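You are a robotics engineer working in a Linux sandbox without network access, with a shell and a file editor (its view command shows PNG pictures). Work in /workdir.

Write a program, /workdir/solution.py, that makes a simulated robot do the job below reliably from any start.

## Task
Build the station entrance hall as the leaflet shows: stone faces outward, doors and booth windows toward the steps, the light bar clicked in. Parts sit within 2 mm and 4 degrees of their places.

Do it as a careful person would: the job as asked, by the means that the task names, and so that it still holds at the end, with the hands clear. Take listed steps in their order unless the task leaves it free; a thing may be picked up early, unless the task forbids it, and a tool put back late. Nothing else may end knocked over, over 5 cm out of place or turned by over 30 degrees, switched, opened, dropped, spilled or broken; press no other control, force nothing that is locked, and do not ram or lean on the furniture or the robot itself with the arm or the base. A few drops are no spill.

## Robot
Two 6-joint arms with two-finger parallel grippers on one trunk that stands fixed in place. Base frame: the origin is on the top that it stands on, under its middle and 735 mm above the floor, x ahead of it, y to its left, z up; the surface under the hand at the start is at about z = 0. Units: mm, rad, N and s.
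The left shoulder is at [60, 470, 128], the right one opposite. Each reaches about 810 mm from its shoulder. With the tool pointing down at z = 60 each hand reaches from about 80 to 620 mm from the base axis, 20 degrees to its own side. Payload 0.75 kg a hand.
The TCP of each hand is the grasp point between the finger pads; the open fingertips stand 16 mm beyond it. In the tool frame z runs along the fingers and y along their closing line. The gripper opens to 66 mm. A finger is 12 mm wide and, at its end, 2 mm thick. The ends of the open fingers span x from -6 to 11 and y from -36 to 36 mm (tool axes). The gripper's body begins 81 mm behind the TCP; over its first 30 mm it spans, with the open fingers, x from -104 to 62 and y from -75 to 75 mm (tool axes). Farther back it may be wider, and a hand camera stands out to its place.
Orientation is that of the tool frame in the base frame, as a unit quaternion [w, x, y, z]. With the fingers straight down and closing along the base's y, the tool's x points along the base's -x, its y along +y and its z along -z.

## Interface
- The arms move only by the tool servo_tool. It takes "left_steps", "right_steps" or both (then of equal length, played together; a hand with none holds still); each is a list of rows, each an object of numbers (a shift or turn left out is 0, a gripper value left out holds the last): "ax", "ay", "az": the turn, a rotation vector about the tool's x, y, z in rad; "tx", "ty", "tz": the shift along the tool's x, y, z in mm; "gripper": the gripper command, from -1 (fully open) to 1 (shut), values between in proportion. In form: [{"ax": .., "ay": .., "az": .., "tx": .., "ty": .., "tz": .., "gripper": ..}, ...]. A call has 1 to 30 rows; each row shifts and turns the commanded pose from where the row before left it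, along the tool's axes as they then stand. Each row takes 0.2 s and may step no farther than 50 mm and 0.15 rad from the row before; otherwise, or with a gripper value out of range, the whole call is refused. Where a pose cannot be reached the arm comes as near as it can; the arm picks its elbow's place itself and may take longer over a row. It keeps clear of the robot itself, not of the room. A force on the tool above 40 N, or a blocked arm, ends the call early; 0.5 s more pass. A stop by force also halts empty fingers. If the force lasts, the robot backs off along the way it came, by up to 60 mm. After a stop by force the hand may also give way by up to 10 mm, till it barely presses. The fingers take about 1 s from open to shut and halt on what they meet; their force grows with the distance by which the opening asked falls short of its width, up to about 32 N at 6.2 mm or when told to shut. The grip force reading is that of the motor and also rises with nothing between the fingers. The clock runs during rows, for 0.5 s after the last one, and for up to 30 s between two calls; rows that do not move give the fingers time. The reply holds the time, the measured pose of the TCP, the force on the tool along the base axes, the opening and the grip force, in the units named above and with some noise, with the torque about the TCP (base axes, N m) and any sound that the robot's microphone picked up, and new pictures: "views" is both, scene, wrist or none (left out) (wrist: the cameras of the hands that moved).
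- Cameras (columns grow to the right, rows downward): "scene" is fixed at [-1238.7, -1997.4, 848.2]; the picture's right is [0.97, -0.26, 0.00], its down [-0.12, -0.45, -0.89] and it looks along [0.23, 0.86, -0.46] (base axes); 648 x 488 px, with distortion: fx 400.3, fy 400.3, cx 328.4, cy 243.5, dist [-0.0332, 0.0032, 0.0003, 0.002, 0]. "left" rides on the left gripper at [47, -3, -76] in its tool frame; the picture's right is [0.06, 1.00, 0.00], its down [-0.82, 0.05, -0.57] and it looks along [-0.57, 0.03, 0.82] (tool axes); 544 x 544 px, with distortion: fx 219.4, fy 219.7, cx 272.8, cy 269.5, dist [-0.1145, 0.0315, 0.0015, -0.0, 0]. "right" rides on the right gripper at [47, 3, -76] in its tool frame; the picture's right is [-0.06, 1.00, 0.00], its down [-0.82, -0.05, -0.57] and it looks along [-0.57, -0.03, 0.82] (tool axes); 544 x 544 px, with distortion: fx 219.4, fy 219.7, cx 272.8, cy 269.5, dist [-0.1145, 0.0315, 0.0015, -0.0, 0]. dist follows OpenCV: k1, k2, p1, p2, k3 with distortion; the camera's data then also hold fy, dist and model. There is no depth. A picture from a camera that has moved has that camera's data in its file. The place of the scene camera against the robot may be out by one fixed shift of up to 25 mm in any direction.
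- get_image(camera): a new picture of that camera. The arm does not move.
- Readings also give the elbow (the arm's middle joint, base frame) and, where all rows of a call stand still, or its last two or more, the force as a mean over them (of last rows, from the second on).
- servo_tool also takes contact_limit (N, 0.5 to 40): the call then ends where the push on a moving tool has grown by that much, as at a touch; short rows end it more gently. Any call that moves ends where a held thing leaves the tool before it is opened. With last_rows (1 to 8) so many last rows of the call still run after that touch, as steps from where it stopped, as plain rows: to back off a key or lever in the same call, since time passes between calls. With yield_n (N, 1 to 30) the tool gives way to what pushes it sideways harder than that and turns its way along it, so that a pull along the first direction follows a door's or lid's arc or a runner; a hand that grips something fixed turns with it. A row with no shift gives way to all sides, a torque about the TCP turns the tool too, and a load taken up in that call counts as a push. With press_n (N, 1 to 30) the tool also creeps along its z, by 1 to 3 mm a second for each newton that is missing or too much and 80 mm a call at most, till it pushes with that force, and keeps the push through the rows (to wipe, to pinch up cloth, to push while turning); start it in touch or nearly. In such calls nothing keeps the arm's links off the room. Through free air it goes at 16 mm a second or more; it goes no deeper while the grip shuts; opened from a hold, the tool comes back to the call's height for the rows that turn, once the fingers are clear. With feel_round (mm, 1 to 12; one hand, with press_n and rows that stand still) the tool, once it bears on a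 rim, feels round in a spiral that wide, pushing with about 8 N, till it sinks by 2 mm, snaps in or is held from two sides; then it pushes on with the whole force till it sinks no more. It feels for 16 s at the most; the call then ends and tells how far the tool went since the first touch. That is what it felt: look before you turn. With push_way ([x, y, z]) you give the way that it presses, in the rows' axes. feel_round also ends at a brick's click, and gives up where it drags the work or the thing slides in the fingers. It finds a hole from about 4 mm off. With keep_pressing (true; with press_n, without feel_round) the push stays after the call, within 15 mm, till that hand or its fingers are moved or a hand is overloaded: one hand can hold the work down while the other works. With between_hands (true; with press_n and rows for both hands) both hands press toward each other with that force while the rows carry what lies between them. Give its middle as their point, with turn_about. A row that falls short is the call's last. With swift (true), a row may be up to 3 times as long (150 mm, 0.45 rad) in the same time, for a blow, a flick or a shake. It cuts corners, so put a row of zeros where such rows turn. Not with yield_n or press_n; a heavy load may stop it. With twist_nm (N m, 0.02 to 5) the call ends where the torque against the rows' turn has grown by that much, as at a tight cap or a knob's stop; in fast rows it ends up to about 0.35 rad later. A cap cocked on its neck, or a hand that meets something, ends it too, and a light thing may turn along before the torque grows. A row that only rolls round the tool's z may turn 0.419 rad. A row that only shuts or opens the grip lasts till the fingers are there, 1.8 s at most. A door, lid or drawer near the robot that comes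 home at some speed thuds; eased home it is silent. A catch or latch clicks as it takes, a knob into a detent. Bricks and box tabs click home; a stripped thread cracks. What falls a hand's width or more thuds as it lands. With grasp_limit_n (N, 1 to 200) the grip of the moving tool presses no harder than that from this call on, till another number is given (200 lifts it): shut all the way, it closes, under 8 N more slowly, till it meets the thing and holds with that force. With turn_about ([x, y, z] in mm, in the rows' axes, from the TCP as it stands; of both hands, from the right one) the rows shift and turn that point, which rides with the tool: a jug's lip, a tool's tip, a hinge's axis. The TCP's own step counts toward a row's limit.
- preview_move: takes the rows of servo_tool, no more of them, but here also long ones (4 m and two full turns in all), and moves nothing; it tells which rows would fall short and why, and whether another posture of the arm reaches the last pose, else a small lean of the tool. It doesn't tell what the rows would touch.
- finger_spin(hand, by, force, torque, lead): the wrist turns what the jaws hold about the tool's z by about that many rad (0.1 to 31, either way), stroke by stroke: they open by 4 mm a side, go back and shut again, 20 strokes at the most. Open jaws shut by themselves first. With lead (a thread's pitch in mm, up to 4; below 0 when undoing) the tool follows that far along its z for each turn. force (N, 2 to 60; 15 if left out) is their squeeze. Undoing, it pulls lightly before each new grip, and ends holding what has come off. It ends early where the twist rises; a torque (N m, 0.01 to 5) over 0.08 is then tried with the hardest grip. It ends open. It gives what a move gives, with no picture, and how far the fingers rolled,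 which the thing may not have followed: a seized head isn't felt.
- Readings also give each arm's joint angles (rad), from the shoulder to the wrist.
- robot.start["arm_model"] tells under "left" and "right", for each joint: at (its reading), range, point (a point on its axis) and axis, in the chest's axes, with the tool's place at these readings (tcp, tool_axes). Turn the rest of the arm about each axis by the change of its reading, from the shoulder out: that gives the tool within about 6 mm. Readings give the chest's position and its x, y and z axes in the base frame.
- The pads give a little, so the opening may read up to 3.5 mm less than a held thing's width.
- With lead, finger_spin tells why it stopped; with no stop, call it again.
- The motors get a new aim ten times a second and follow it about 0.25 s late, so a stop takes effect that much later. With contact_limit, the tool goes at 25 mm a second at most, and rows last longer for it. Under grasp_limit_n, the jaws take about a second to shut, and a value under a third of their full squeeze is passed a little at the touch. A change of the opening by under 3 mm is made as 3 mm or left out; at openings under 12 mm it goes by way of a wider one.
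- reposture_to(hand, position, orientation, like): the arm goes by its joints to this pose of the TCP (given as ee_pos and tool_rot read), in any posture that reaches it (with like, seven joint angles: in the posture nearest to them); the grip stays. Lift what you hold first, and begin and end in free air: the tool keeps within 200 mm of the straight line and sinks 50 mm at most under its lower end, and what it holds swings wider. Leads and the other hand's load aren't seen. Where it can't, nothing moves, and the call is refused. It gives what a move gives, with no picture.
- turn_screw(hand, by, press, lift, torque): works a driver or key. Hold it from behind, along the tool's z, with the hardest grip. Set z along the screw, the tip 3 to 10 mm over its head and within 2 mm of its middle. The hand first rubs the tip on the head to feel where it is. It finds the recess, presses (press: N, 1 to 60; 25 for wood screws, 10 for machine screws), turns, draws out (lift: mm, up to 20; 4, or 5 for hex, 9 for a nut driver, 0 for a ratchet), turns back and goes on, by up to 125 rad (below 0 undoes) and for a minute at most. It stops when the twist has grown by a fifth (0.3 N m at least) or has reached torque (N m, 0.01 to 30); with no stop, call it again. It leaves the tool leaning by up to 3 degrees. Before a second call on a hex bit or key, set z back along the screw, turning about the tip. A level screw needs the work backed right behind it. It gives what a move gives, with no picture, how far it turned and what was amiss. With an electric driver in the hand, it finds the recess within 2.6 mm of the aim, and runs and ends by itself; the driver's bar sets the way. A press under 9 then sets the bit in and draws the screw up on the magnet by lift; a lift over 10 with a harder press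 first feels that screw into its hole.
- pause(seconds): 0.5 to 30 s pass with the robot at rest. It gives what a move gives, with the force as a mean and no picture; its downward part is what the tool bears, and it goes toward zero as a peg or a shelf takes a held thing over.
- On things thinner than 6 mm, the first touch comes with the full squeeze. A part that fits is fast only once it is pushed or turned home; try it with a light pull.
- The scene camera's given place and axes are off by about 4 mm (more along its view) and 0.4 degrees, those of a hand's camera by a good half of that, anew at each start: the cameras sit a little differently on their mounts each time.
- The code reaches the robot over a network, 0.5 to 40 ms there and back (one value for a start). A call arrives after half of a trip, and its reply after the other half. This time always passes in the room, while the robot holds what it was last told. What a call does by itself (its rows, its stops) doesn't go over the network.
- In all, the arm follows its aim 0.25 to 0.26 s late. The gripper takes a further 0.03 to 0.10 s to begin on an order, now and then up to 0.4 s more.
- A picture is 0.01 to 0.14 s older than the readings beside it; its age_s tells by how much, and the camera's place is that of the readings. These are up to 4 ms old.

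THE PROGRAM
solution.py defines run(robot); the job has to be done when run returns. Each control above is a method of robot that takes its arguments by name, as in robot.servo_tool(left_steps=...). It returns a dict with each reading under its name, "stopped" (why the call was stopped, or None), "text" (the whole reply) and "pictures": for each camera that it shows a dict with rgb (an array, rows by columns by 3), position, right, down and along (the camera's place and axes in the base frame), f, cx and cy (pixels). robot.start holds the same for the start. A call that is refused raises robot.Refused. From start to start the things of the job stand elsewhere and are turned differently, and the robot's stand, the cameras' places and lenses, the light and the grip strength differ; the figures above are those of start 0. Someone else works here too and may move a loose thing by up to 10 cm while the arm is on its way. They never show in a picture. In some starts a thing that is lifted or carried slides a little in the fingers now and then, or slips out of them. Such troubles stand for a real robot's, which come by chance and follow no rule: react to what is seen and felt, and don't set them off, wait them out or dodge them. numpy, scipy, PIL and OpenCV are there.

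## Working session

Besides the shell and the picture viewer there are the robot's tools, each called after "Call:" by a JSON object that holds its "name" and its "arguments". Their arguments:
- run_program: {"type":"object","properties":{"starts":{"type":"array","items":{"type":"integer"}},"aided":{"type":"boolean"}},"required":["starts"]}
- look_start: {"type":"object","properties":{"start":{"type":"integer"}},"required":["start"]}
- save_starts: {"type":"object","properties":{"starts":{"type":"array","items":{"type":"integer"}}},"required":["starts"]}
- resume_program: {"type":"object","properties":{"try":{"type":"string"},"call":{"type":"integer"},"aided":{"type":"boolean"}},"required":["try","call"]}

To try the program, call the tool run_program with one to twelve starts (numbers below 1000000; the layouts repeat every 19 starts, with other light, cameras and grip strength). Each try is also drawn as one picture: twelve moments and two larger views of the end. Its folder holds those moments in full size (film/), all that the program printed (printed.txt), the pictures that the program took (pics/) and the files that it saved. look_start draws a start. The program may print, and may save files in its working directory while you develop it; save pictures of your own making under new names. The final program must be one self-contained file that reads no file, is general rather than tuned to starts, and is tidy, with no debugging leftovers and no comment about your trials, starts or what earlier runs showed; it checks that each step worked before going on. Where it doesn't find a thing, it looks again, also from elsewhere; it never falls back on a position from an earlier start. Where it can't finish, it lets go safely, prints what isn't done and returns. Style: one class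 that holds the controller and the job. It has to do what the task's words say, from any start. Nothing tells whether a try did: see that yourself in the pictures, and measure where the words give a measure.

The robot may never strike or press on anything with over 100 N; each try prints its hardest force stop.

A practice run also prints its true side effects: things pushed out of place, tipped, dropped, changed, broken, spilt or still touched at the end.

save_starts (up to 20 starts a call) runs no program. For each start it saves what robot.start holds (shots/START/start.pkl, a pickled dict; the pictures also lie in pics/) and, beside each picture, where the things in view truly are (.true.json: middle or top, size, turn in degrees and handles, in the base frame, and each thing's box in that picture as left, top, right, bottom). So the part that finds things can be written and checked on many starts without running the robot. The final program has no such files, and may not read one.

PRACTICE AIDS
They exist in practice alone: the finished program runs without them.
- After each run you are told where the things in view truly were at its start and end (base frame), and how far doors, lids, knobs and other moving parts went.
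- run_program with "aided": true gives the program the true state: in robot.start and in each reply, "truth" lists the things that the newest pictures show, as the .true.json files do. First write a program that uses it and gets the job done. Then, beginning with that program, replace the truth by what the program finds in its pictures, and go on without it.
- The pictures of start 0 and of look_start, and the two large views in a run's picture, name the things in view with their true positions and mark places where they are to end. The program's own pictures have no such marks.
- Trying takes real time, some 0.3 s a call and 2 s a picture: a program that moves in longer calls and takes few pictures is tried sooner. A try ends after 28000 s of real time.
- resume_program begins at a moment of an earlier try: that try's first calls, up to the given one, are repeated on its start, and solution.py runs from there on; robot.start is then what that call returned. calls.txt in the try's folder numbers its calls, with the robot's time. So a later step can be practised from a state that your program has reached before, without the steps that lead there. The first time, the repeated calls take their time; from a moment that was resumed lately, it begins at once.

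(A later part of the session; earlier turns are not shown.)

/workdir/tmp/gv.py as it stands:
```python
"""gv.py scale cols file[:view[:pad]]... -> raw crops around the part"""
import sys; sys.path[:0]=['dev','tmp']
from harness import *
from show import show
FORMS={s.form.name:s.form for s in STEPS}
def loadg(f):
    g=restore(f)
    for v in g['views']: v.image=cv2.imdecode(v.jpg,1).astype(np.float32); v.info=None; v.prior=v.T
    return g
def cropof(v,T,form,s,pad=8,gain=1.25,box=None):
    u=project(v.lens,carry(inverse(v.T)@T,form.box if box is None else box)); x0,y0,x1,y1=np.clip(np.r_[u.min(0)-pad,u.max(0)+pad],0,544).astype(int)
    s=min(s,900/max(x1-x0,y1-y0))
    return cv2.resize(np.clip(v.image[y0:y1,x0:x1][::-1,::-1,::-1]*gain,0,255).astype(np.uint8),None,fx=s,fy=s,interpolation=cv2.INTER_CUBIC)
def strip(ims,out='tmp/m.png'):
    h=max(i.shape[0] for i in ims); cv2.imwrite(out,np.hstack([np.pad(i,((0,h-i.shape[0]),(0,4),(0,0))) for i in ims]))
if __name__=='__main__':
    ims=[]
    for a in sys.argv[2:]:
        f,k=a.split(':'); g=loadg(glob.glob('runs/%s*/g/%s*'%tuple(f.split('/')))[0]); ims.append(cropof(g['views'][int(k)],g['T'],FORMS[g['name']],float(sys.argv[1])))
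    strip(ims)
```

```bash
cd /workdir && ls -d */ | head; ls tries 2>/dev/null | tail -15; cat tmp/replay.py
```

```text
__pycache__/
dev/
pics/
runs/
shots/
src/
start0/
tmp/
"""offline state from the pictures of an unaided run"""
from gv import *
import json
class Rp(Builder):
    def __init__(s,run):
        s.run=run; n=int(run.split('start')[-1]); s.n=n%19; s.start=pickle.load(open(f'shots/{s.n}/start.pkl','rb')); Builder.__init__(s,s)
        s.files={int(os.path.basename(f).split('_')[0]):f for f in glob.glob(f'runs/{run}/pics/*.png') if not os.path.basename(f).startswith('000')}
        for a in s.arms: a.q=s.readings_for(a,HOMES[a.name])
    def get_image(s,camera): return {'pictures':{camera:{'rgb':cv2.imread(s.cur)[...,::-1].copy()}}}
    def goto(s,i):
        f=s.cur=s.files[i]; arm=s.right if 'right' in f else s.left; j=json.load(open(f[:-3]+'json'))
        u,_,v=np.linalg.svd(np.c_[j['right'],j['down'],j['along']]); T=frame(j['position'],u@v)@inverse(arm.mount)
        arm.q=next(q for k in range(9) for q in [joints_of(arm.name,shifted(T,inward(arm.name,T)*k*.5))] if q is not None); return arm
    def view(s,i,reg=True):
        v=s.snap(s.goto(i))
        if reg and s.plate is not None: s.register(v)
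        return v
    def begin(s,n=17):
        I=sorted(s.files)[:n]; assert s.find_plate(s.view(I[0])); s.views=[]
        for i in I[1:]:
            if 'left' in s.files[i] and not s.things: s.take_in(s.views); s.right.q=s.readings_for(s.right,HOMES['right'])
            s.views.append(s.view(i))
        s.keep_out=[]
    def world(s,T): return upright(352,-200-100*(s.n in(13,14,15)),21,-90*DEG)@inverse(s.plate.T)@T
    def list(s):
        for t in s.things: T=s.world(t.T); print('  %-13s merit %.2f share %.2f'%(t.shape.name,getattr(t,'merit',0),t.share),carry(T,t.shape.middle).round(1),'yaw %.0f tilt %.0f'%(heading(T)/DEG,np.arccos(min(T[2,2],1))/DEG))
        print('  missing',[f.name for f in s.missing()])
    def load(s,ck):
        vars(s).update(restore('runs/%s/ck_%d.pkl'%(s.run,ck))); s.right,s.left=s.arms
        s.L=pickle.load(open('runs/%s/calls.pkl'%s.run,'rb')); G=[n for n,k,kw,r in s.L if k=='get_image']; s.pic=dict(zip(G,sorted(s.files)))
        for a in s.arms: a.held=None
    def at(s,call,reg=True):
        r=[r for n,k,kw,r in s.L if n<call and 'left_ee_pos' in r and 'left_joint angles' in r][-1]; s.read(r); return s.view(s.pic[call],reg)
    def before(s,call,n=2): return [s.at(c) for c in sorted(c for c in s.pic if c<=call)[-n:]]
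    def truth(s,call,name):
        return [t for t in [r['truth'] for n,k,kw,r in s.L if n<=call and r.get('truth')][-1] if t['name']==NAMES.get(name,name)]
    def true_pose(s,t,form):
        return s.plate.T@inverse(s.world(s.plate.T))@upright(*t['centre'],t['yaw']*DEG)@frame(-form.middle)
    def loud(s,n=1):
        ap=s.appraise; s.shown=[]
        def appraise(views,form,T):
            t=ap(views,form,T); g,a=evidence(views,form,t.T[None]); W=s.world(t.T)
            print('  merit %.2f share %.2f n %d gain/area %.2f area %.0f marks %s'%(t.merit,t.share,t.count,g[0]/(a[0]+1),a[0],np.round(marks(views,t),1)),carry(W,form.middle).round(1),'yaw %.0f tilt %.0f'%(heading(W)/DEG,np.arccos(min(W[2,2],1))/DEG))
            if len(s.shown)<n: s.shown.append(np.hstack([cv2.resize(overlay(v,LAST[2],4),(420,420)) for v in LAST[0]]))
            return t
        s.appraise=appraise
```

```bash
cd /workdir && cat src/a_geometry.py src/c_steps.py src/f_plan.py
```

```text
"""Builds the model station entrance hall with two soft arms and their hand cameras.

The parts are known by their shapes and are found by fitting these shapes to the
pictures. The base plate anchors the frame in which the arms are calibrated.
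"""
from itertools import islice, product
from types import SimpleNamespace as Record

import cv2
import numpy as np
from scipy.spatial import ConvexHull
from scipy.spatial.transform import Rotation

# ------------------------------------------------------------------ geometry

DEG = np.pi / 180
X, Y, Z = np.eye(3)


def frame(p=(0, 0, 0), R=np.eye(3)):
    T = np.eye(4)
    T[:3, :3], T[:3, 3] = R, p
    return T


def inverse(T):
    return frame(-T[:3, 3] @ T[:3, :3], T[:3, :3].T)


def carry(T, points):
    return np.asarray(points) @ T[:3, :3].T + T[:3, 3]


def skew(v):
    return np.array([[0, -v[2], v[1]], [v[2], 0, -v[0]], [-v[1], v[0], 0]])


def spin(v):
    """The rotation matrix of a rotation vector."""
    angle = np.sqrt(np.dot(v, v)) + 1e-12
    K = skew(v) / angle
    return np.eye(3) + np.sin(angle) * K + (1 - np.cos(angle)) * K @ K


def nudge(T, x):
    """T shifted by x[:3] and turned about its own origin by x[3:], in world axes."""
    return frame(T[:3, 3] + x[:3], spin(x[3:]) @ T[:3, :3])


def offset(A, B):
    """The nudge that takes B to A."""
    return np.r_[A[:3, 3] - B[:3, 3], Rotation.from_matrix(A[:3, :3] @ B[:3, :3].T).as_rotvec()]


def lever(centre, T):
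    """The matrix that turns a nudge about the centre into a nudge of T."""
    return np.block([[np.eye(3), -skew(T[:3, 3] - centre)], [np.zeros((3, 3)), np.eye(3)]])


def shifted(T, v):
    return frame(T[:3, 3] + v, T[:3, :3])


def upright(x, y, z, yaw=0):
    return frame((x, y, z), spin(Z * yaw))


HALF_TURN = upright(0, 0, 0, np.pi)


def heading(T):
    return np.arctan2(T[1, 0], T[0, 0])


def nearness(points, places):
    """Each point's distance from the nearest of the places, as seen from above."""
    gaps = np.asarray(points)[..., None, :2] - np.reshape(places, (-1, 3))[:, :2]
    return np.linalg.norm(gaps, axis=-1).min(-1, initial=np.inf)


def tightness(mm, degrees):
    """The information matrix of a pose that is known to within these spreads."""
    return np.diag(np.r_[np.ones(3) / mm, np.ones(3) / degrees / DEG] ** 2)


def downward(yaw, pitch=0):
    """A tool that points down, its camera on the side opposite to yaw, leaning toward yaw."""
    return spin(Z * yaw) @ spin(-Y * pitch) @ np.diag([-1.0, 1, -1])


# ---------------------------------------------------------------- kinematics

HANDS = ('right', 'left')
SHOULDER = {'left': np.array([60, 470, 128.0]), 'right': np.array([60, -470, 128.0])}
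JOINT_SIGNS = {'left': np.array([-1, 1, 1, -1, 1, -1]), 'right': np.ones(6)}
UPPER_ARM, FOREARM, HAND = np.array([59.75, 0, 300.03]), 300.0, 199.73
# Poses are chosen within the easy range of the joints; a move that is under way may use the full one.
EASY_RANGE = np.array([(-2.6, -1.2, 0.36, -2.9, 0.2, -3.0), (2.6, 1.2, 2.9, 2.9, 2.15, 3.0)])
FULL_RANGE = np.array([(-3.0, -1.7, 0.27, -3.04, 0.05, -3.04), (3.0, 1.215, 3.05, 3.04, 2.19, 3.04)])
LINK_WEIGHTS = (7.8, 8.8, 8.8)
FRICTION_MIDDLE = np.array([0, -0.35, 0.25, 0, 0, 0]) * DEG
FRICTION_BAND = np.array([0.28, 0.65, 0.5, 0.25, 0.25, 0.3]) * DEG


def chain(hand, q):
    """The tool's pose, and a point on and the direction of each joint's axis."""
    R1 = spin(Z * q[0])
    R2 = R1 @ spin(Y * q[1])
    R3 = R2 @ spin(Y * q[2])
    R4 = R3 @ spin(Z * q[3])
    R6 = R4 @ spin(Y * q[4]) @ spin(Z * q[5])
    shoulder = SHOULDER[hand]
    elbow = shoulder + R2 @ UPPER_ARM
    wrist = elbow + R3[:, 2] * FOREARM
    return (frame(wrist + R6[:, 2] * HAND, R6),
            np.array([shoulder, shoulder, elbow, wrist, wrist, wrist]),
            np.array([Z, R1[:, 1], R1[:, 1], R3[:, 2], R4[:, 1], R6[:, 2]]))


def jacobian(points, axes, at):
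    return np.vstack([np.cross(axes, at - points).T, axes.T])


def joints_of(hand, T):
    """The elbow-up joint angles of a tool pose, or None beyond the arm's length."""
    w = T[:3, 3] - HAND * T[:3, 2] - SHOULDER[hand]
    upper, crook = np.linalg.norm(UPPER_ARM), np.arctan2(UPPER_ARM[0], UPPER_ARM[2])
    c = (w @ w - upper ** 2 - FOREARM ** 2) / (2 * upper * FOREARM)
    if abs(c) > 1:
        return None
    bend = np.arccos(c)
    q1 = np.arctan2(w[1], w[0])
    q2 = (np.arctan2(np.hypot(w[0], w[1]), w[2]) - crook
          - np.arctan2(FOREARM * np.sin(bend), upper + FOREARM * c))
    M = (spin(Z * q1) @ spin(Y * (q2 + bend + crook))).T @ T[:3, :3]
    return np.array([q1, q2, bend + crook, np.arctan2(M[1, 2], M[0, 2]),
                     np.arccos(np.clip(M[2, 2], -1, 1)), np.arctan2(M[2, 1], -M[2, 0])])


def inward(hand, T):
    """The level direction from a pose to the arm's shoulder."""
    way = (SHOULDER[hand] - T[:3, 3]) * (1, 1, 0)
    return way / np.linalg.norm(way)


def gravity_torques(hand, q):
    T, points, axes = chain(hand, q)
    centres = ((points[1] + points[2]) / 2, (points[2] + points[3]) / 2, points[3] + T[:3, 2] * 100)
    levers = np.cross(Z, axes)
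    return sum(weight / 1000 * ((points - centre) * levers).sum(1) * (np.arange(6) <= last)
                for weight, centre, last in zip(LINK_WEIGHTS, centres, (1, 2, 5)))




# ----------------------------------------------------------- grips and steps

FINGER_GAP, HOVER = 6.0, 40.0
ASKEW = 35 * DEG  # a small part turns this far into fingers that have no room to meet it squarely
UPRIGHT, SIDES = np.eye(3), [spin(v * np.pi / 2) for v in (X, Y, -X, -Y)]
PAD = np.mgrid[-3:8.1:1.5, 0:1, 3.5:16:1.5].reshape(3, -1).T
PAD_MIDDLE = np.array([2.5, 0, 11])
# Where a part may be pinched: point, closing axes, width, the tips' reach past the point, cost.
PINCHES = {
    'bench': [((0, 0, 10), [X], 35, 3.5, 0), ((0, 0, 5.5), [Y], 14, 3.5, 4)],
    'booth': [((0, 0, 30), [X], 32, 6, 0), ((0, 0, 30), [Y], 20, 6, 0.5),
              ((0, 0, 16), [X], 30, 5, 2), ((0, 0, 16), [Y], 18, 5, 2)],
    'window wall': [((0, 0, 84), [Y], 7, 7, 0)],
    'door wall': [((0, 0, 84), [Y], 7, 7, 0)],
    'side wall': [((0, 0, 84), [Y], 7, 7, 0), ((0, 0, 70), [X], 46, 3, 4)],
    'column': [((0, 0, 86), [X, Y], 12, 6, 0), ((0, 0, 60), [spin(Z * k * 45 * DEG) @ X for k in range(4)], 12, 6, 4)],
    'ceiling frame': [((0, -14, 12), [Y], 16, 6, 0)],
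    'light bar': [((x, 0, 5), [Y], 13, 3, abs(x) / 14) for x in (0, -58, 58)],
    'roof': [((0, 0, 38), [X, Y], 32, 6, 0)],
    'turret': [((0, 0, 30), [X, Y], 28, 6, 0), ((0, 0, 17), [X, Y], 24, 6, 0.5)],
    'dome': [((0, 0, 8), [spin(Z * k * 15 * DEG) @ X for k in range(12)], 24, 4, 0),
             ((0, 0, 8.4), [spin(Z * k * 30 * DEG) @ (0.8, 0, 0.6) for k in range(12)], 27.5, 4, 1)]}


def grips_of(form):
    """The ways to hold a part, the handiest first; hold is the part's pose in the tool's frame."""
    if hasattr(form, 'grips'):
        return form.grips
    grips = []
    for point, axes, width, reach, cost in PINCHES[form.name]:
        pads = np.vstack([PAD + Y * side * (width / 2 - 1.5) for side in (-1, 1)])
        for axis, pitch, side, less in product(axes, np.arange(-180, 180, 10) * DEG, (1, -1), (0, 2.5, 5)):
            along = spin(axis * pitch) @ (axis * axis[2] - Z) / np.sqrt(1 - axis[2] ** 2)
            R = np.c_[np.cross(side * axis, along), side * axis, along]
            G = frame(point - R @ (2.5, 0, 16 - reach + less), R)
            if (gap(form, carry(G, pads)) < 0).sum() < 12:
                continue
            turnable = max(form.high) < 45 and axis is Y and abs(pitch) < 0.4
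            for askew in (0, -1, 1)[:1 + 2 * turnable]:
                H, opening = upright(0, 0, 0, askew * ASKEW) @ G, min(width + 2 * FINGER_GAP + 14 * abs(askew), 66)
                palm, *fingers = (gap(form, cloud([b])).min() for b in hand_bodies(H, opening))
                if palm > 6 and min(fingers) > 2:
                    grips.append(Record(hold=inverse(H), point=np.array(point), axis=side * axis, width=width, opening=opening,
                                        cost=cost + 3 * min(abs(pitch), 1) ** 2 + 0.6 * less + 6 * abs(askew)))
    form.grips = sorted(grips, key=lambda grip: grip.cost)
    return form.grips


def rests_of(form):
    """The rotations in which a part stands firm, other than upright."""
    sizes = np.abs(SIDES) @ (form.high - form.low)
    return [R for R, size in zip(SIDES, sizes) if size[2] < 3 * size.min()]


def points_down(G):
    """Whether a tool comes from high enough, with its jaws level enough, to work on the table."""
    return G[2, 2] < -0.45 and abs(G[2, 1]) < 0.5


def squared(hold, grip):
    """A part's pose in the tool's frame once the flat pads have centred and squared it."""
    R = spin(np.cross(hold[:3, :3] @ grip.axis, Y)) @ hold[:3, :3]
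    return frame(carry(hold, grip.point) * (1, 0, 1) - R @ grip.point, R)


def step(form, base, x, y, z, yaw=0, depth=SOCKET_DEPTH):
    """A part's place on the part below it; it enters its seat by depth."""
    return Record(form=form, base=base, place=upright(x, y, z, yaw * DEG), depth=depth)


STEPS = ([step(BENCH, PLATE, x, 18, -5) for x in (44.1, -44.1)]
         + [step(BOOTH, PLATE, 0, 30, -5), step(WINDOW_WALL, PLATE, 0, 50.1, -5, 180),
            step(SIDE_WALL, PLATE, -80.3, 18, -5, -90), step(SIDE_WALL, PLATE, 80.3, 18, -5, 90),
            step(DOOR_WALL, PLATE, 0, -14.2, -5)]
         + [step(COLUMN, PLATE, x, -48.3, -5) for x in COLUMN_XS[::-1]]
         + [step(FRAME, PLATE, 0, 0, 95, depth=6), step(BAR, FRAME, 0, 19, 6.6, depth=10.7),
            step(ROOF, FRAME, 0, 0, 17.3, depth=4.7), step(TURRET, ROOF, 0, 0, 38.3, depth=5.5),
            step(DOME, TURRET, 0, 0, 36.4, depth=6.6)])


def site_of(step):
    """A step's place in the plate's frame."""
    below = [other for other in STEPS if other.form is step.base]
    return site_of(below[0]) @ step.place if below else step.place


def turns_of(form, T):
    return [T @ upright(0, 0, 0, 2 * np.pi * k / form.turns) for k in range(form.turns)]


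def misfit(form, T, goal):
    """How far a part's foot is beside its goal at most, how far above it, and its tilt in degrees."""
    foot = form.box[::2] * (1, 1, 0) * (form is not DOME)
    way = carry(T, foot) - carry(goal, foot)
    return np.abs(way @ goal[:3, :2]).max(), way[:, 2].max(), np.arccos(min(T[:3, 2] @ goal[:3, 2], 1)) / DEG
    # ---- planning

    def limbs(self, arm, q, opening):
        """The hand and the forearm as bodies, at these readings."""
        B = self.shoulder_error(arm)
        T, points, axes = chain(arm.name, q + self.joint_error(arm, q))
        forearm = frame(points[3], np.c_[np.cross(axes[4], axes[3]), axes[4], axes[3]])
        return hand_bodies(B @ T, opening) + [body(LOWER_ARM, B @ forearm)]

    def obstacles(self, arm, but=None, things=None):
        other = self.other(arm)
        return (self.scenery + self.keep_out + self.limbs(other, other.q, other.opening)
                + [thing for thing in things or self.things if thing is not but and thing is not arm.held])

    def room(self, arm, path, sag=0):
        """The clearance of the arm, and of what it holds even if that slides down by sag, at these readings."""
        clouds = []
        for q in path:
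            bodies = self.limbs(arm, q, arm.opening)
            load = carry(bodies[0].T @ arm.hold, arm.held.shape.probes) if arm.held else np.zeros((0, 3))
            clouds.append(np.vstack([cloud(bodies), load, load[::2] - Z * sag]))
        return clearance(np.array(clouds), self.obstacles(arm))

    def leg(self, arm, a, b, margin, sag):
        """Readings from one stop to the next, closer together where it is tight; None if it is too tight.

        From an end to a stop above it the tool only has to keep its clearance, and if the arm is long enough,
        it rises before it bends aside.
        """
        path = np.linspace(a.q, b.q, int(np.abs(b.q - a.q) @ JOINT_LEVERS / 22) + 2)
        if a.end is b.end:
            rise = a.rise + b.rise
            bend = [self.readings_for(arm, shifted(a.end, rise * (t ** 2.5, t ** 2.5, t)), FULL_RANGE)
                    for t in np.linspace(0, 1, int(np.abs(rise).sum() / 9) + 2)]
            if all(q is not None for q in bend):
                path = np.array(bend[::-1] if a.rise.any() else bend)
        moves = np.abs(np.diff(path, axis=0))
        way = np.r_[0, np.cumsum(moves @ JOINT_LEVERS)] * (a.end is not b.end)
        need = np.minimum(margin, np.minimum(a.room + 0.15 * way, b.room + 0.15 * (way[-1] - way)) - 1.5)
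        if len(path) > 3 and (self.room(arm, path[3::6], sag) < need[3::6]).any():
            return None
        room = self.room(arm, path, sag)
        if (room < need).any():
            return None
        times = np.maximum(moves @ JOINT_LEVERS / np.clip(3 * room[1:], 20, 75), moves.max(1) / 0.14)
        times = np.r_[0, np.cumsum(times + 1e-6)]
        ticks = np.linspace(0, times[-1], int(times[-1]) + 2)[1:]
        return list(np.array([np.interp(ticks, times, joint) for joint in path.T]).T) + [b.q]

    def routes(self, arm, start, goal, margins, sag):
        """Clear ways between two sets of readings, by way of stops above them; roomy and short ones first."""
        ends, legs = [], {}
        for q in (start, goal):
            T = self.tool(arm, q)
            backs = (0, 70, 150) if nearness(T[:3, 3], SHOULDER[arm.name]) > 270 else (0, -40, -100)
            rises = [Z * up + inward(arm.name, T) * back for up, back in product((25, 70, 120, 190), backs)]
            stops = [Record(q=q, rise=0 * Z, end=T)]
            stops += [Record(q=via, rise=rise, end=T) for rise in rises for via in [self.readings_for(arm, shifted(T, rise))]
                      if via is not None and np.abs(via - q).max() < 1.5]
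            for stop, room in zip(stops, self.room(arm, [stop.q for stop in stops], sag)):
                stop.room = room
            ends.append([stop for stop in stops if stop.q is q or stop.room > 8])
        ways = [[ends[0][0], a, b, ends[1][0]] for a, b in product(*ends)]
        ways.sort(key=lambda way: (np.abs(np.diff([stop.q for stop in way], axis=0)) @ JOINT_LEVERS).sum())
        for margin, way in product(margins, ways):
            pairs = {(id(a), id(b), margin): (a, b, margin) for a, b in zip(way, way[1:]) if a is not b}
            for key in sorted(pairs, key=lambda key: key not in legs):
                if key not in legs:
                    legs[key] = self.leg(arm, *pairs[key], sag)
                if legs[key] is None:
                    break
            else:
                yield [q for key in pairs for q in legs[key]]

    def allowed(self, arm, path):
        """Whether the robot finds that this path from here keeps clear of its own body."""
        picks = np.unique((np.linspace(0, 1, 28) ** 1.3 * (len(path) - 1)).round().astype(int))
        poses = [chain(arm.name, path[i] + FRICTION_MIDDLE)[0] for i in picks]
        poses = [shifted(T, inward(arm.name, T) * min(1.5 * i, self.reserve)) for i, T in enumerate(poses)]
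        rows = self.rows(arm, poses, 20)
        try:
            return 'every row is in reach' in self.robot.preview_move(**{arm.name + '_steps': rows})['text']
        except self.robot.Refused:
            return True

    def travel(self, arm, goal, then=()):
        """Takes the arm to these readings by a clear way; False if there is none."""
        demands = [(MARGINS, SAG), ((8, 4), 0)] if arm.held else [(MARGINS, 0)]
        for path in islice((path for demand in demands for path in self.routes(arm, arm.q, goal, *demand)), 3):
            if self.allowed(arm, path + list(then)):
                if self.follow(arm, path):
                    raise Trouble('the arm was stopped on its way: ' + self.reply['stopped'])
                return True
        return False

    def viewpoints(self, arm, target, distances, bearing=None, slants=(0, 20, 40)):
        """Readings from which the hand's camera sees the target, with the camera's place."""
        toward = np.arctan2(*(target - SHOULDER[arm.name])[1::-1])
        for distance, slant, turn in product(distances, slants, (0, -40, 40, -80, 80, -130, 130)):
            R = downward((toward if bearing is None else bearing) + turn * DEG, slant * DEG)
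            sight = np.array([0, -0.55, 1]) / np.hypot(0.55, 1)
            T = frame(target - R @ carry(self.eye(arm), sight * distance), R)
            q = self.readings_for(arm, T)
            if q is not None:
                yield q, carry(T, self.eye(arm)[:3, 3])
```

```bash
cd /workdir && cat src/i_handle.py
```

```text
    # ---- choosing a grip

    def way_in(self, arm, T, grip):
        """The readings from above down to a grip on a part at T, or None."""
        G = T @ inverse(grip.hold)
        if not points_down(G):
            return None
        up = Z - G[2, 1] * G[:3, 1]
        path = [self.readings_for(arm, shifted(G, up * height)) for height in (0, 13, 26, HOVER)]
        return None if any(q is None for q in path) else path[::-1]

    def access(self, arm, thing, T, grip, later=None):
        """What it costs to have the hand at a grip on the thing at T; infinite where it can't be.

        With later, the parts are taken to stand as they do in that list.
        """
        path = self.way_in(arm, T, grip)
        if path is None:
            return np.inf
        limbs = [self.limbs(arm, q, grip.opening) for q in path]
        fingers, rest = (np.array([cloud(bodies[k]) for bodies in limbs]) for k in (slice(1, 3), slice(0, 4, 3)))
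        obstacles = self.obstacles(arm, thing, later)
        low = [b for b in obstacles if carry(b.T, b.shape.box)[:, 2].max() < PLATE_TOP + 3 and not hasattr(b, 'done')]
        if clearance(fingers[-1:], low)[0] < 0.8:
            return np.inf
        beside = clearance(fingers, [b for b in obstacles if all(b is not floor for floor in low)]).min()
        above = clearance(rest, obstacles).min() if beside > 2 else 0
        stretch, roll = max(0.7 - path[0][2], 0), abs(T[2, :3] @ grip.hold[1, :3])
        return 6 / beside + 20 / above + 4 * stretch + 3 * roll if above > 5 else np.inf

    def spare_places(self, thing, rest, later=None):
        """Poses with the rotation rest, turned about z, in which a thing would stand free on the floor."""
        form = thing.shape
        spots = np.mgrid[130:461:22.0, -560:101:22.0, 0:1].reshape(3, -1).T
        spots[:, 2] = self.floor(spots)
        obstacles = [b for b in self.scenery + self.things + (later or [])
                     if b is not thing and b.shape is not ROOM[0] and b.shape is not MAT_BOARD]
        poses = np.array([shifted(frame(spot, R), -R @ form.middle)
                          for R in (spin(Z * yaw) @ rest for yaw in np.arange(0, 360, 30) * DEG) for spot in spots])
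        poses = self.grounded(form, poses)
        outlines = form.probes[::len(form.probes) // 60 + 1]
        clouds = outlines @ poses[:, :3, :3].transpose(0, 2, 1) + poses[:, None, :3, 3]
        floors = np.concatenate([self.floor(clouds + 8 * v) for v in (X, -X, Y, -Y)], 1)
        room = clearance(clouds, obstacles, 45.0) * (np.ptp(floors, axis=1) == 0)
        faint = (floors[:, 0] == 0) * ('wall' in form.name or form is COLUMN)  # these hardly show against the table
        order = np.argsort(nearness(poses[:, :3, 3], (220, -230, 0)) / 8 - room + 60 * faint
                           + self.random.uniform(0, 12, len(room)))
        return poses[order[room[order] > 14]]

    def tipped(self, form, T, grip):
        """An upright pose, tipped a little if that lets the hand stand steeper; a squat part rights itself from it."""
        G = T @ inverse(grip.hold)
        pitch = np.arcsin(np.cross(Z, G[:3, 2]) @ G[:3, 1])
        if abs(pitch) < 30 * DEG or T[2, 2] < 0.9 or form.high[2] > 45:
            return T
        return self.grounded(form, spun(T[None], np.sign(pitch) * 12 * DEG * G[None, :3, 1], form))[0]

    def handy(self, thing, T, later=None):
        """Whether one of the hands has an easy grip on the thing at T."""
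        return any(grip.cost + self.access(arm, thing, T, grip, later) < EASY
                   for arm in self.arms for grip in grips_of(thing.shape) if grip.cost < EASY - 1)

    def plans(self, thing, goals, later=None):
        """Ways to bring a thing to one of the goals, or else nearer: arm, grip, pose, and whether it is a goal.

        With later, its turn is still to come, and it is only brought to where it can be had among these parts.
        """
        grips, ends, starts = grips_of(thing.shape), {}, {}

        def end(grip):
            if id(grip) not in ends:
                ends[id(grip)] = min(((self.access(self.right, thing, T, grip, later), T) for T in goals), key=lambda e: e[0])
            return ends[id(grip)]

        def start(arm, grip):
            if (arm.name, id(grip)) not in starts:
                starts[arm.name, id(grip)] = self.access(arm, thing, thing.T, grip)
            return starts[arm.name, id(grip)]

        def ranked(costed, lot):
            found = ((cost + grip.cost, grip) for cost, grip in costed if cost < np.inf)
            while batch := sorted(islice(found, lot), key=lambda pair: pair[0]):
                yield from (grip for _, grip in batch)

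        fine = [grip for grip in grips if grip.cost < 4]
        for grip in ranked(((start(self.right, g) + end(g)[0], g) for g in fine
                            if not later and start(self.right, g) < np.inf), 16):
            yield self.right, grip, end(grip)[1], True
            starts['right', id(grip)] = np.inf
        sides = [thing.T[:3, :3]] + rests_of(thing.shape) if thing.T[2, 2] < 0.9 else []
        if nearness(thing.T[:3, 3], self.deposits) < 15:
            sides = sides[::-1]
        for choosy, rest in product((True, False), [UPRIGHT] + sides):
            facing = [grip for grip in grips if points_down(frame(R=rest) @ inverse(grip.hold))]
            nexts = ([g for g in facing if g.cost < 4 and points_down(inverse(g.hold))] if rest[2, 2] < 0.5
                     else list(islice(ranked(((end(g)[0], g) for g in fine), 24), 8)))
            places = self.spare_places(thing, rest, later)
            for arm in self.arms:
                self.park(self.other(arm))
                placeless = 0
                for grip in ranked(((start(arm, g), g) for g in facing), 10):
                    pairs = ((T, self.tipped(thing.shape, T, grip)) for T in places)
                    for T, drop in islice((pair for pair in pairs if self.way_in(arm, pair[1], grip)), 120):
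                        if self.access(arm, thing, drop, grip) < EASY and (
                                not choosy or any(self.access(self.right, thing, T, g, later) < 2 for g in nexts)):
                            yield arm, grip, drop, False
                            starts[arm.name, id(grip)] = np.inf
                            break
                    else:
                        placeless += 1
                        if placeless == 10:
                            break

    # ---- handling

    def check_grip(self, arm):
        if arm.opening < 0.55 * arm.width:
            raise Trouble(f'the {arm.held.shape.name} has left the fingers')

    def bring(self, arm, T, step=10, **options):
        """Takes the held part straight to T; returns why the robot stopped early, if it did."""
        stopped = self.glide(arm, T @ inverse(arm.hold), step, **options)
        self.check_grip(arm)
        return stopped

    def grasp(self, arm, thing, grip):
        """Shuts the fingers on a thing; False if the hand finds no way to it."""
        path = self.way_in(arm, thing.T, grip)
        self.park(self.other(arm))
        if abs(arm.opening - grip.opening) > 0.5:
            self.grip(arm, grip.opening)
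        if not self.travel(arm, path[0], path[1:]):
            return False
        for height in (13, 0):
            view, level, was, share = self.snap(arm), thing.T[2, 2] > 0.9999, thing.T, thing.share
            self.refine([view], thing, tightness((2, 2, 0.7), (0.05, 0.05, 2) if level else 2.5) * (1 if height else 4))
            if thing.share < (max(share - 0.1, 0.5) if np.linalg.norm(offset(thing.T, was)[:3]) > 4.5 else 0.22):
                raise Trouble(f'the {thing.shape.name} is no longer where it was')
            G = thing.T @ inverse(grip.hold)
            self.glide(arm, shifted(G, (Z - G[2, 1] * G[:3, 1]) * height), 10, rest=1)
        for bound in (1.3, 1.3, 1.6, 2, 2.5, 3, 3.5):
            if np.linalg.norm(offset(self.tool(arm), G)[:3]) < bound:
                break
            self.glide(arm, G, rest=1)
        else:
            raise Trouble(f'the hand does not come to rest at the {thing.shape.name}')
        for sink in (1.5, 2.5, 3.5) * (thing.shape is BAR):  # so flat a part is taken as deep as the floor allows
            if offset(self.tool(arm), G)[2] > -0.4:
                self.glide(arm, shifted(G, -Z * sink), 3, rest=1, touching=True)
        hold = inverse(self.tool(arm)) @ thing.T
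        self.grip(arm, 0, grasp_limit_n=SQUEEZES.get(thing.shape.name, 200))
        if not -6 < arm.opening - grip.width < 2.5 or arm.opening < 2:
            raise Trouble(f'the fingers did not get hold of the {thing.shape.name}')
        arm.held, arm.hold, arm.width, arm.grip = thing, squared(hold, grip), arm.opening, grip
        arm.seen, arm.origin = inverse(self.eye(arm)) @ arm.hold, thing.T
        return True

    def slide(self, arm):
        """How far the held part is from where the pads should have it."""
        return np.linalg.norm(carry(arm.hold @ inverse(arm.grip.hold), PAD_MIDDLE) - PAD_MIDDLE)

    def sights(self, views, learn=True):
        """These views, set against the plate and the placed parts, whose poses are measured anew."""
        placed = [thing for thing in self.things if thing.done]
        for thing in placed:
            thing.prior, thing.info = thing.place, SOCKET_SLACK if thing.base is self.plate else STOREY_SLACK
        fit(views, [self.plate] + placed, self.scenery + self.things)
        for thing in placed:
            thing.info = None
            thing.doubted |= thing.shape.high[2] > 90 and thing.count > 20 and thing.share < 0.38
        for view in views:
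            if learn and view.count > 50 and view.share > 0.55:
                self.learn(view)
            view.prior, view.info = view.T, np.linalg.inv(view.spread + 0.2 * MODEL_NOISE)
        return views

    def gauge(self, thing, views, close, wide):
        """Measures a thing: close to where it should be, or else within the wide spread; returns the views."""
        form, others = thing.shape, self.scenery + [other for other in self.things if other is not thing]

        def attempt(T, info):
            trial = body(form, T, info, views=[Record(**vars(view)) for view in views])
            trial.lines = fit(trial.views, [trial], others)
            return trial

        def vary(parents, scale):
            return jittered(parents, np.linalg.inv(wide) * (0.4 * scale) ** 2, self.random)

        for view in views:
            digest(view, others)
        tries, T = [attempt(thing.T, close), attempt(thing.T, wide)], thing.T
        for _ in range(4 if len(views) > 1 else 0):
            last, T = T, evolve(vary(np.tile(T, (800, 1, 1)), 3.5),
                                lambda poses, thin: evidence(views, form, poses, thin)[0], vary, 8)
            tries.append(attempt(T, close))
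            if np.linalg.norm(offset(T, last)[:3]) < 8 or tries[0].share > 0.7:
                break
        gains, areas = evidence(views, form, np.array([trial.T for trial in tries]))
        self.trials = tries, gains / (areas.mean() + 1)
        merits = [trial.share for trial in tries] + 0.12 * gains / (areas.mean() + 1)
        merits[0] += 0.06 if len(views) > 1 else 0.2
        best = tries[merits.argmax()]
        thing.T, thing.share = best.T, best.share
        return best.views

    def play(self, arm, info):
        """The covariance of the held part's pose, from the tightness of its pinch in the tool's axes."""
        T = self.tool(arm)
        pads = lever(carry(T, PAD_MIDDLE), arm.held.T) @ np.kron(np.eye(2), T[:3, :3])
        return pads @ np.linalg.inv(info) @ pads.T

    def gauge_held(self, arm, arms, touching=False):
        """Measures how a part lies between the pads, where it can slide and pivot; False if it doesn't show."""
        thing, views = arm.held, self.sights([self.snap(each) for each in arms], not touching)
        thing.T = views[0].T @ inverse(self.eye(arm)) @ squared(self.eye(arm) @ arm.seen, arm.grip)
        camera = lever(views[0].T[:3, 3], thing.T)
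        camera = camera @ np.linalg.inv(views[0].info) @ camera.T
        views = self.gauge(thing, views, *(np.linalg.inv(self.play(arm, info) + camera) for info in (FIRM, SLID)))
        if thing.share > 0.3:
            arm.hold, arm.seen = inverse(self.tool(arm)) @ thing.T, inverse(views[0].T) @ thing.T
        thing.T = self.tool(arm) @ arm.hold
        return thing.share > 0.3

    def watch(self, T):
        """Brings the left camera to where it tells most about the part in the right hand, once that is at T."""
        thing, spots = self.right.held, []
        others = self.scenery + [other for other in self.things if other is not thing]

        def insight(arm, q):
            line = outline(self.blank(arm, q), body(thing.shape, T), others)
            J = leverage(line, line.thing)
            return J.T * line.span @ J

        known = np.linalg.inv(self.play(self.right, SLID)) + insight(self.right, self.right.q)
        weights = np.r_[1, 1, 0.3, 0, 0, thing.shape.high[0] ** 2]
        for q, _ in self.viewpoints(self.left, carry(T, thing.shape.middle * (1, 1, 0.5)),
                                    (230, 280, 340, 420), None, (35, 50, 65)):
            if self.room(self.left, [q])[0] > 28:
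                spots.append((np.diag(np.linalg.inv(known + insight(self.left, q))) @ weights, q))
        for _, q in sorted(spots, key=lambda spot: spot[0])[:6]:
            if self.travel(self.left, q):
                return self.arms
        return [self.right]

    def carry_to(self, arm, T):
        q = self.readings_for(arm, T @ inverse(arm.hold))
        if q is None or not (self.travel(arm, q) or self.go_home(arm) and self.travel(arm, q)):
            raise Trouble(f'there is no clear way for the {arm.held.shape.name}')
        self.check_grip(arm)

    def release(self, arm):
        """Eases the arm, opens the fingers and draws them off upward."""
        self.send(arm, [arm.q + FRICTION_MIDDLE])
        self.grip(arm, arm.grip.opening)
        arm.held = None
        self.glide(arm, shifted(self.tool(arm), Z * 30), 8)

    def set_down(self, arm, T):
        self.carry_to(arm, shifted(T, Z * 28))
        self.gauge_held(arm, [arm])
        self.bring(arm, shifted(T, Z * 5), rest=1)
        self.bring(arm, shifted(T, -Z * 2), 3, rest=1, touching=True)
        arm.held.T = self.grounded(arm.held.shape, arm.held.T[None])[0]
        self.deposits.append(arm.held.T[:3, 3])
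        self.release(arm)

    def peck(self, arm, goal, depth, lead, shy):
        """Feels lightly for the seat with the held part; True once its foot is well past the rim.

        The aim leads the goal sideways by lead, which is adjusted to the miss. Coming up, the part draws back by shy.
        """
        for push in (1.5, 3.2, 4.6):
            self.bring(arm, shifted(goal, Z * (depth - push) + lead), rest=1, touching=True)
            miss = offset(arm.held.T, goal)[:3]
            if miss[2] < depth - 2.3:
                return True
            if arm.force[2] > 5.5 or (np.abs(miss[:2]).max() > 1.3 and miss[2] > depth - 0.7):
                break
        lead[:2] = np.clip(lead - 0.25 * miss, -1.5, 1.5)[:2]
        self.bring(arm, shifted(goal, Z * (depth + 3) + lead + shy))
        return False

    def press(self, arm, forces):
        """Bears straight down with these forces in turn, till a snap is heard, and eases off; True after a snap."""
        start, (T, points, axes) = self.tool(arm), chain(arm.name, arm.q)
        J = jacobian(points, axes, T[:3, 3])
        give = -J[2] / STIFFNESS
        aim, heard = arm.q + FRICTION_MIDDLE + FRICTION_BAND * np.clip(give / 0.0003, -1, 1), []
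        for force in forces:
            stopped = self.send(arm, [aim + give * force], rest=2)
            heard.append('snap' in self.reply['text'] or 'click' in self.reply['text'])
            if stopped or any(heard[:-1]):
                break
            aim = aim - 0.6 * np.linalg.solve(J, offset(self.tool(arm), start) * (1, 1, 0, 1, 1, 1))
        self.send(arm, [arm.q + FRICTION_MIDDLE + 0.5 * give], rest=1)
        return any(heard)

    def seat(self, step, base, place):
        """Sets the part in the right hand into its place on the base, shy of a close neighbour, and lets it go."""
        arm, thing = self.right, self.right.held
        thing.base, thing.place, clicked = base, place, step.form is not BAR

        def goal(height=0):
            return shifted(base.T @ inverse(base.place) @ place, Z * height)

        def home(aside, above):
            miss = misfit(step.form, thing.T, goal())
            return clicked and thing.share > 0.3 and miss[0] < aside and miss[1] < above and miss[2] < 4

        def check():
            if not self.gauge_held(arm, arms) or self.slide(arm) > MOST_SLIDE:
                raise Trouble(f'the {step.form.name} does not sit well in the fingers')

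        entries = [shifted(goal(step.depth + 22), base.T[:3, 1] * aside) for aside in (0, -9, 9)]
        shafts = [np.vstack([carry(T, thing.shape.probes) + Z * up for up in (-16, 30, 75)]) for T in entries]
        entry = entries[clearance(np.array(shafts), self.obstacles(arm), 5.0).argmax()]
        self.carry_to(arm, entry)
        arms = self.watch(goal(step.depth + 4))
        check()
        self.bring(arm, shifted(entry, -Z * 16))
        lead, shy = 0.6 * inward(arm.name, goal()), offset(entry, entries[0])[:3] / 8
        for aside in PECKS:
            self.bring(arm, shifted(goal(step.depth + 4), shy), rest=1)
            check()
            aside = aside + shy * max(-aside @ shy, 0) / 2.5
            if any(self.peck(arm, shifted(goal(), aside), step.depth, lead, shy) for _ in range(2)):
                self.bring(arm, goal(), 3, touching=True)
                clicked |= self.press(arm, [4] if clicked else range(4, 34, 4))
                self.gauge_held(arm, arms, True)
                if home(3, 3):
                    break
                self.bring(arm, shifted(thing.T, Z * max(step.depth + 3 - offset(thing.T, goal())[2], 3)))
        else:
            raise Trouble(f'the {step.form.name} does not go into its place')
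        if base is not self.plate and step.form is not DOME or step.form is FRAME:
            self.centre(arm, arms)
        self.release(arm)
        thing.T = goal()
        views = self.gauge(thing, self.sights([self.snap(each) for each in arms]), tightness(0.7, 0.7), tightness(3, 4))
        if step.form is BOOTH and marks(views, thing)[0] < -0.5:
            thing.T, thing.front = thing.T @ HALF_TURN, 3
        if not home(2.5, 2.2):
            raise Trouble(f'the {step.form.name} has not stayed in its place')
        thing.done, thing.doubted = step, False

    def verify(self, thing):
        """Looks again at a wall or column that has stopped showing in its place; if it was knocked, it counts as loose."""
        step, thing.done, thing.doubted, thing.T = thing.done, False, False, thing.place
        self.gauge(thing, self.sights(self.close_views(thing)), SOCKET_SLACK, tightness(2, (12, 12, 2)))
        aside, above, tilt = misfit(thing.shape, thing.T, thing.place)
        if thing.share < 0.35 or aside > 3 or above > 3 or tilt > 4:
            raise Trouble(f'the {step.form.name} has been knocked')
        thing.done = step

    def centre(self, arm, arms):
        """The upper storeys sway on the walls and columns: leads them back over the plate by the held part."""
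        thing = arm.held
        for _ in range(4):
            if misfit(thing.shape, thing.T, thing.place)[0] < 0.8:
                break
            self.bring(arm, shifted(thing.place, Z * offset(thing.T, thing.place)[2]), rest=1)
            self.gauge_held(arm, arms, True)
```

```bash
cd /workdir && cat src/j_job.py src/h_survey.py
```

```text
    # ---- the job

    def pending(self):
        return [step for step in STEPS if all(thing.done is not step for thing in self.things)]

    def step_for(self, form):
        return next(step for step in self.pending() if step.form is form)

    def scene_at(self, form):
        """The other parts as they will stand when the turn of this shape has come."""
        index = [step is self.step_for(form) for step in STEPS].index(True)
        return ([body(step.form, self.plate.T @ site_of(step), done=step) for step in STEPS[:index]]
                + [thing for thing in self.things if any(thing.shape is step.form for step in STEPS[index + 1:])])

    def back_off(self, arm):
        """Draws the hand up out of a tight spot, as straight as the arm can."""
        T = self.tool(arm)
        cramped = nearness(T[:3, 3], SHOULDER[arm.name]) < 230
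        for up, back in ((25, -8 * cramped), (25, 12), (25, -15), (12, 25)):
            goal = shifted(T, Z * up + inward(arm.name, T) * back)
            if self.straight(arm, T, goal, 8) is not None:
                self.glide(arm, goal, 8)
                break

    def recover(self):
        """After a trouble: puts down what is still held, and takes both hands out of the way."""
        for arm in self.arms:
            if arm.held is not None and arm.held.done:
                self.release(arm)
            if arm.held is not None and arm.opening < 0.55 * arm.width:
                arm.held.T, arm.held = self.landed(arm.held.shape, arm.held.T), None
            if arm.held is None and arm.opening < 40:
                self.grip(arm, arm.opening + 2 * FINGER_GAP + 3)
            if self.room(arm, [arm.q])[0] < 10:
                self.back_off(arm)
        for arm in self.arms:
            if arm.held is not None:
                self.park(self.other(arm))
                places = (T for rest in [UPRIGHT] + rests_of(arm.held.shape) for T in self.spare_places(arm.held, rest)
                          if self.access(arm, arm.held, T, arm.grip) < EASY
                          and self.readings_for(arm, shifted(T, Z * 28) @ inverse(arm.hold)) is not None)
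                self.set_down(arm, next(places, arm.origin) if self.go_home(arm) else arm.origin)
        self.park(self.left)

    def fetch(self, thing, early=False):
        """Takes up a part and returns its place; or sets it down on a spare one, as always if early, and returns None."""
        form = thing.shape
        self.park(self.left)
        goals = turns_of(form, self.plate.T @ site_of(self.step_for(form)))
        for arm, grip, T, final in islice(self.plans(thing, goals, self.scene_at(form) if early else None), 200):
            if self.grasp(arm, thing, grip):
                if self.bring(arm, shifted(self.tool(arm) @ arm.hold, Z * HOVER)):
                    self.release(arm)
                    raise Trouble(f'the {form.name} does not come up')
                if not final:
                    self.set_down(arm, T)
                return T if final else None
        if not early:
            self.reserve /= 2
            self.unblock(thing)
        raise Trouble(f'no grip was found for the {form.name}')

    def unblock(self, thing):
        """Sets aside the loose part that is most in the way of a grip on the thing."""
        near = []
        for other in self.things:
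            distance = nearness(carry(thing.T, thing.shape.middle), cloud([other]))
            if other is not thing and not other.done and distance < 110:
                frees = self.handy(thing, thing.T, [third for third in self.things if third is not other])
                near.append((distance - 110 * frees, other))
        for _, other in sorted(near, key=lambda pair: pair[0])[:1]:
            found = other if other.racked else self.inspect(other)
            if found is not None:
                found.racked = False
                self.fetch(found, early=True)

    def make_way(self, form):
        """Brings out a part of the upper storeys if the walls would shut it in."""
        if any(thing.shape is form and not self.handy(thing, thing.T, self.scene_at(form)) and self.handy(thing, thing.T)
               for thing in self.things):
            self.fetch(self.loose(form), early=True)

    def install(self):
        """Sets in the part for the first open step; False if it has only been brought nearer."""
        for thing in self.things:
            if thing.done and thing.doubted and any(step.form is FRAME for step in self.pending()):
                self.verify(thing)
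        step = self.pending()[0]
        base = next(thing for thing in [self.plate] + self.things if thing.shape is step.base)
        place = self.fetch(self.loose(step.form))
        if place is not None:
            self.seat(step, base, place)
        self.reserve, self.standard, self.mirages = RESERVE, FAIR, {}
        return place is not None

    def straighten(self, bound):
        """Checks that the upper storeys stand over the plate; if not, leads them back by the roof and returns False."""
        views = [self.look(arm, self.plate.T[:3, 3] + Z * 80, (300, 340, 390), bearing * DEG, (40, 55))
                 for arm, bearing in ((self.left, -65), (self.right, 20))]
        self.sights([view for view in views if view is not None], False)
        storeys = [next(thing for thing in self.things if thing.shape is form) for form in (FRAME, ROOF, TURRET, DOME)]
        if max(np.linalg.norm(offset(thing.T, thing.place)[:2]) for thing in storeys) < bound:
            return True
        arm, roof = self.right, storeys[1]
        grips = [(grip.cost + self.access(arm, roof, roof.T, grip), grip) for grip in grips_of(ROOF) if grip.cost < 1]
        for cost, grip in sorted(grips, key=lambda pair: pair[0]):
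            if cost < np.inf and self.grasp(arm, roof, grip):
                arms = self.watch(roof.T)
                self.gauge_held(arm, arms, True)
                self.centre(arm, arms)
                self.release(arm)
                break
        return False

    def persist(self, tries, task, *args):
        """Repeats a task while it runs into trouble or returns False, clearing up before each try."""
        for _ in range(tries):
            try:
                self.recover()
                if task(*args) is not False:
                    return True
            except (Trouble, ValueError, self.robot.Refused) as trouble:
                print(f'Setback: {trouble}.')
        return False

    def build(self):
        if self.persist(3, self.set_up):
            for step in STEPS * 2:
                if site_of(step)[2, 3] > 0:
                    self.persist(1, self.make_way, step.form)
            for _ in STEPS * 2:
                if not self.pending() or not self.persist(12, self.install):
                    break
            if not self.pending() and not any(self.persist(2, self.straighten, bound) for bound in (1.4, 1.9)):
                print('Not done: the upper storeys stand off the middle of the plate.')
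        self.persist(3, self.park, self.right)
        for step in self.pending():
            print(f'Not done: the {step.form.name} is not in its place.')


def run(robot):
    Builder(robot).build()

    # ---- looking

    def other(self, arm):
        return self.left if arm is self.right else self.right

    def go_home(self, arm):
        home = self.readings_for(arm, HOMES[arm.name])
        return np.abs(home - arm.q).max() < 0.1 or self.travel(arm, home)

    def park(self, arm):
        if not self.go_home(arm):
            raise Trouble(f'the {arm.name} arm has no clear way back')

    def look(self, arm, target, distances, bearing=None, slants=(0, 20, 40), apart=(), blockers=()):
        """A view of the target from a free place that is apart from others, or None."""
        self.park(self.other(arm))
        for q, place in self.viewpoints(arm, target, distances, bearing, slants):
            sightline = (target - place) / np.linalg.norm(target - place)
            hidden = cast(blockers, place, sightline[None])[0][0] < sightline @ (target - place)
            if not hidden and nearness(place, apart) > 90 and self.room(arm, [q])[0] > 12 and self.travel(arm, q):
                view = self.snap(arm)
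                if self.plate is not None:
                    self.register(view)
                return view
        return None

    def calibrate(self, arm, need):
        """Looks at the plate from several sides, till the arm's errors are known."""
        looks = CALIBRATION_LOOKS[arm.name]
        for tries, (bearing, slant, distance) in enumerate(looks * 2):
            if tries >= len(looks) and sum(fix[0] is arm for fix in self.fixes) >= need:
                break
            distance += 35 * (tries >= len(looks))
            view = self.look(arm, self.plate.T[:3, 3], distance + np.array([0, 40, 90]), bearing * DEG, (slant, slant + 15))
            self.views += [view] * (view is not None)
        if sum(fix[0] is arm for fix in self.fixes) < need:
            raise Trouble(f'the {arm.name} camera cannot be set against the plate')

    def set_up(self):
        """Finds the plate, calibrates both arms on it, and finds the parts."""
        for x, y in PLATE_LOOKS:
            view = self.look(self.right, np.array([x, y, 0]), (380, 340), 0) if self.plate is None else None
            if view is not None:
                self.find_plate(view)
        if self.plate is None:
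            raise Trouble('the base plate is not in sight')
        self.calibrate(self.right, 6)
        self.survey(self.right, 0)
        self.calibrate(self.left, 3)
        for thing in [thing for thing in self.things if thing.merit < 0.6]:
            self.inspect(thing)
        if self.missing():
            self.survey(self.left, 0)
        self.keep_out = []

    def missing(self):
        """The shapes of the parts that are not accounted for, the largest first."""
        forms = [s.form for s in STEPS]
        for thing in self.things:
            del forms[[form is thing.shape for form in forms].index(True)]
        return sorted(forms, key=lambda form: -form.skin.areas.sum())

    def survey(self, arm, turn):
        """Looks over an arm's side of the table, and takes in the missing parts that show."""
        for x, y, bearing in SURVEYS[arm.name]:
            view = self.look(arm, np.array([x, y, 0]), (280, 320, 370), (bearing + turn) * DEG)
            self.views += [view] * (view is not None)
        self.take_in(self.views)

    def take_in(self, views):
        for view in views:
            digest(view, self.scenery + self.things)
        for least in (SURE, self.standard):
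            for form in self.missing():
                thing = self.locate(views, form, least, None, self.mirages.get(form.name, []))
                if thing is not None:
                    self.things.append(thing)
                    for view in views:
                        paint(view, [thing])

    def forget(self, thing):
        self.things = [other for other in self.things if other is not thing]

    def close_views(self, thing):
        """Two views of a part from close by, low ones of a tall part; the first one of the booth is at its front or back."""
        form, views, tall = thing.shape, [], abs(thing.T[2, 2]) * thing.shape.high[2] > 60
        middle = carry(thing.T, form.middle)
        distances = np.array([130, 170, 220]) + 0.6 * max(form.high) + 40 * tall
        arms = sorted(self.arms, key=lambda arm: nearness(middle, SHOULDER[arm.name]) - 120 * (arm is self.right))
        for arm, slants in ((arms[0], (40, 20, 0) if tall or form is BOOTH else (10, 30, -15)),
                            (arms[0], (30, -20, 10, 50) if tall else (-15, 10, 30, 50)), (arms[1], (30, 10, 50))):
            if len(views) < 2:
                face = thing.T[:3, 1] * np.sign(thing.T[:3, 1] @ (middle - SHOULDER[arm.name]))
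                bearing = np.arctan2(face[1], face[0]) if form is BOOTH and not views else None
                view = self.look(arm, middle, distances, bearing, slants, [v.T[:3, 3] for v in views],
                                 [other for other in self.things if other is not thing])
                views += [view] * (view is not None)
        return views

    def inspect(self, thing):
        """Looks at a loose part from close by; returns it as it is found now, or None."""
        form, views = thing.shape, self.close_views(thing)
        self.forget(thing)
        for view in views:
            digest(view, self.scenery + self.things)
        found = self.locate(views, form, self.standard - 0.1 * (thing.merit > 0.55), thing.T) if views else None
        if found is None and views:
            found = self.locate(views, form, self.standard)
        if found is None:
            self.mirages.setdefault(form.name, []).append(carry(thing.T, form.middle))
        else:
            if found.T[:3, 1] @ thing.T[:3, 1] < -0.9 and ('wall' in form.name or found.front < thing.front):
                found.T = found.T @ HALF_TURN
            found.front = max(found.front, thing.front)
            self.things.append(found)
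        return found

    def loose(self, form):
        """A loose part of this shape, just seen from close by; the table is searched for it if need be."""
        searches = [(arm, turn) for turn in (0, 50, -50) for arm in self.arms]
        while True:
            for _ in range(3):
                things = [thing for thing in self.things if thing.shape is form and not thing.done]
                if things:
                    thing = min(things, key=lambda t: (t.racked, nearness(t.T[:3, 3], self.plate.T[:3, 3])))
                    thing = thing if thing.racked else self.inspect(thing)
                    if thing is not None:
                        thing.racked = False
                        return thing
            if not searches:
                self.mirages, self.standard = {}, max(self.standard - 0.05, 0.3)
                raise Trouble(f'the {form.name} is not in sight')
            arm, turn = searches.pop(0)
            self.views = self.views[-8:] * (len(searches) < 5)
            self.survey(arm, turn)
```

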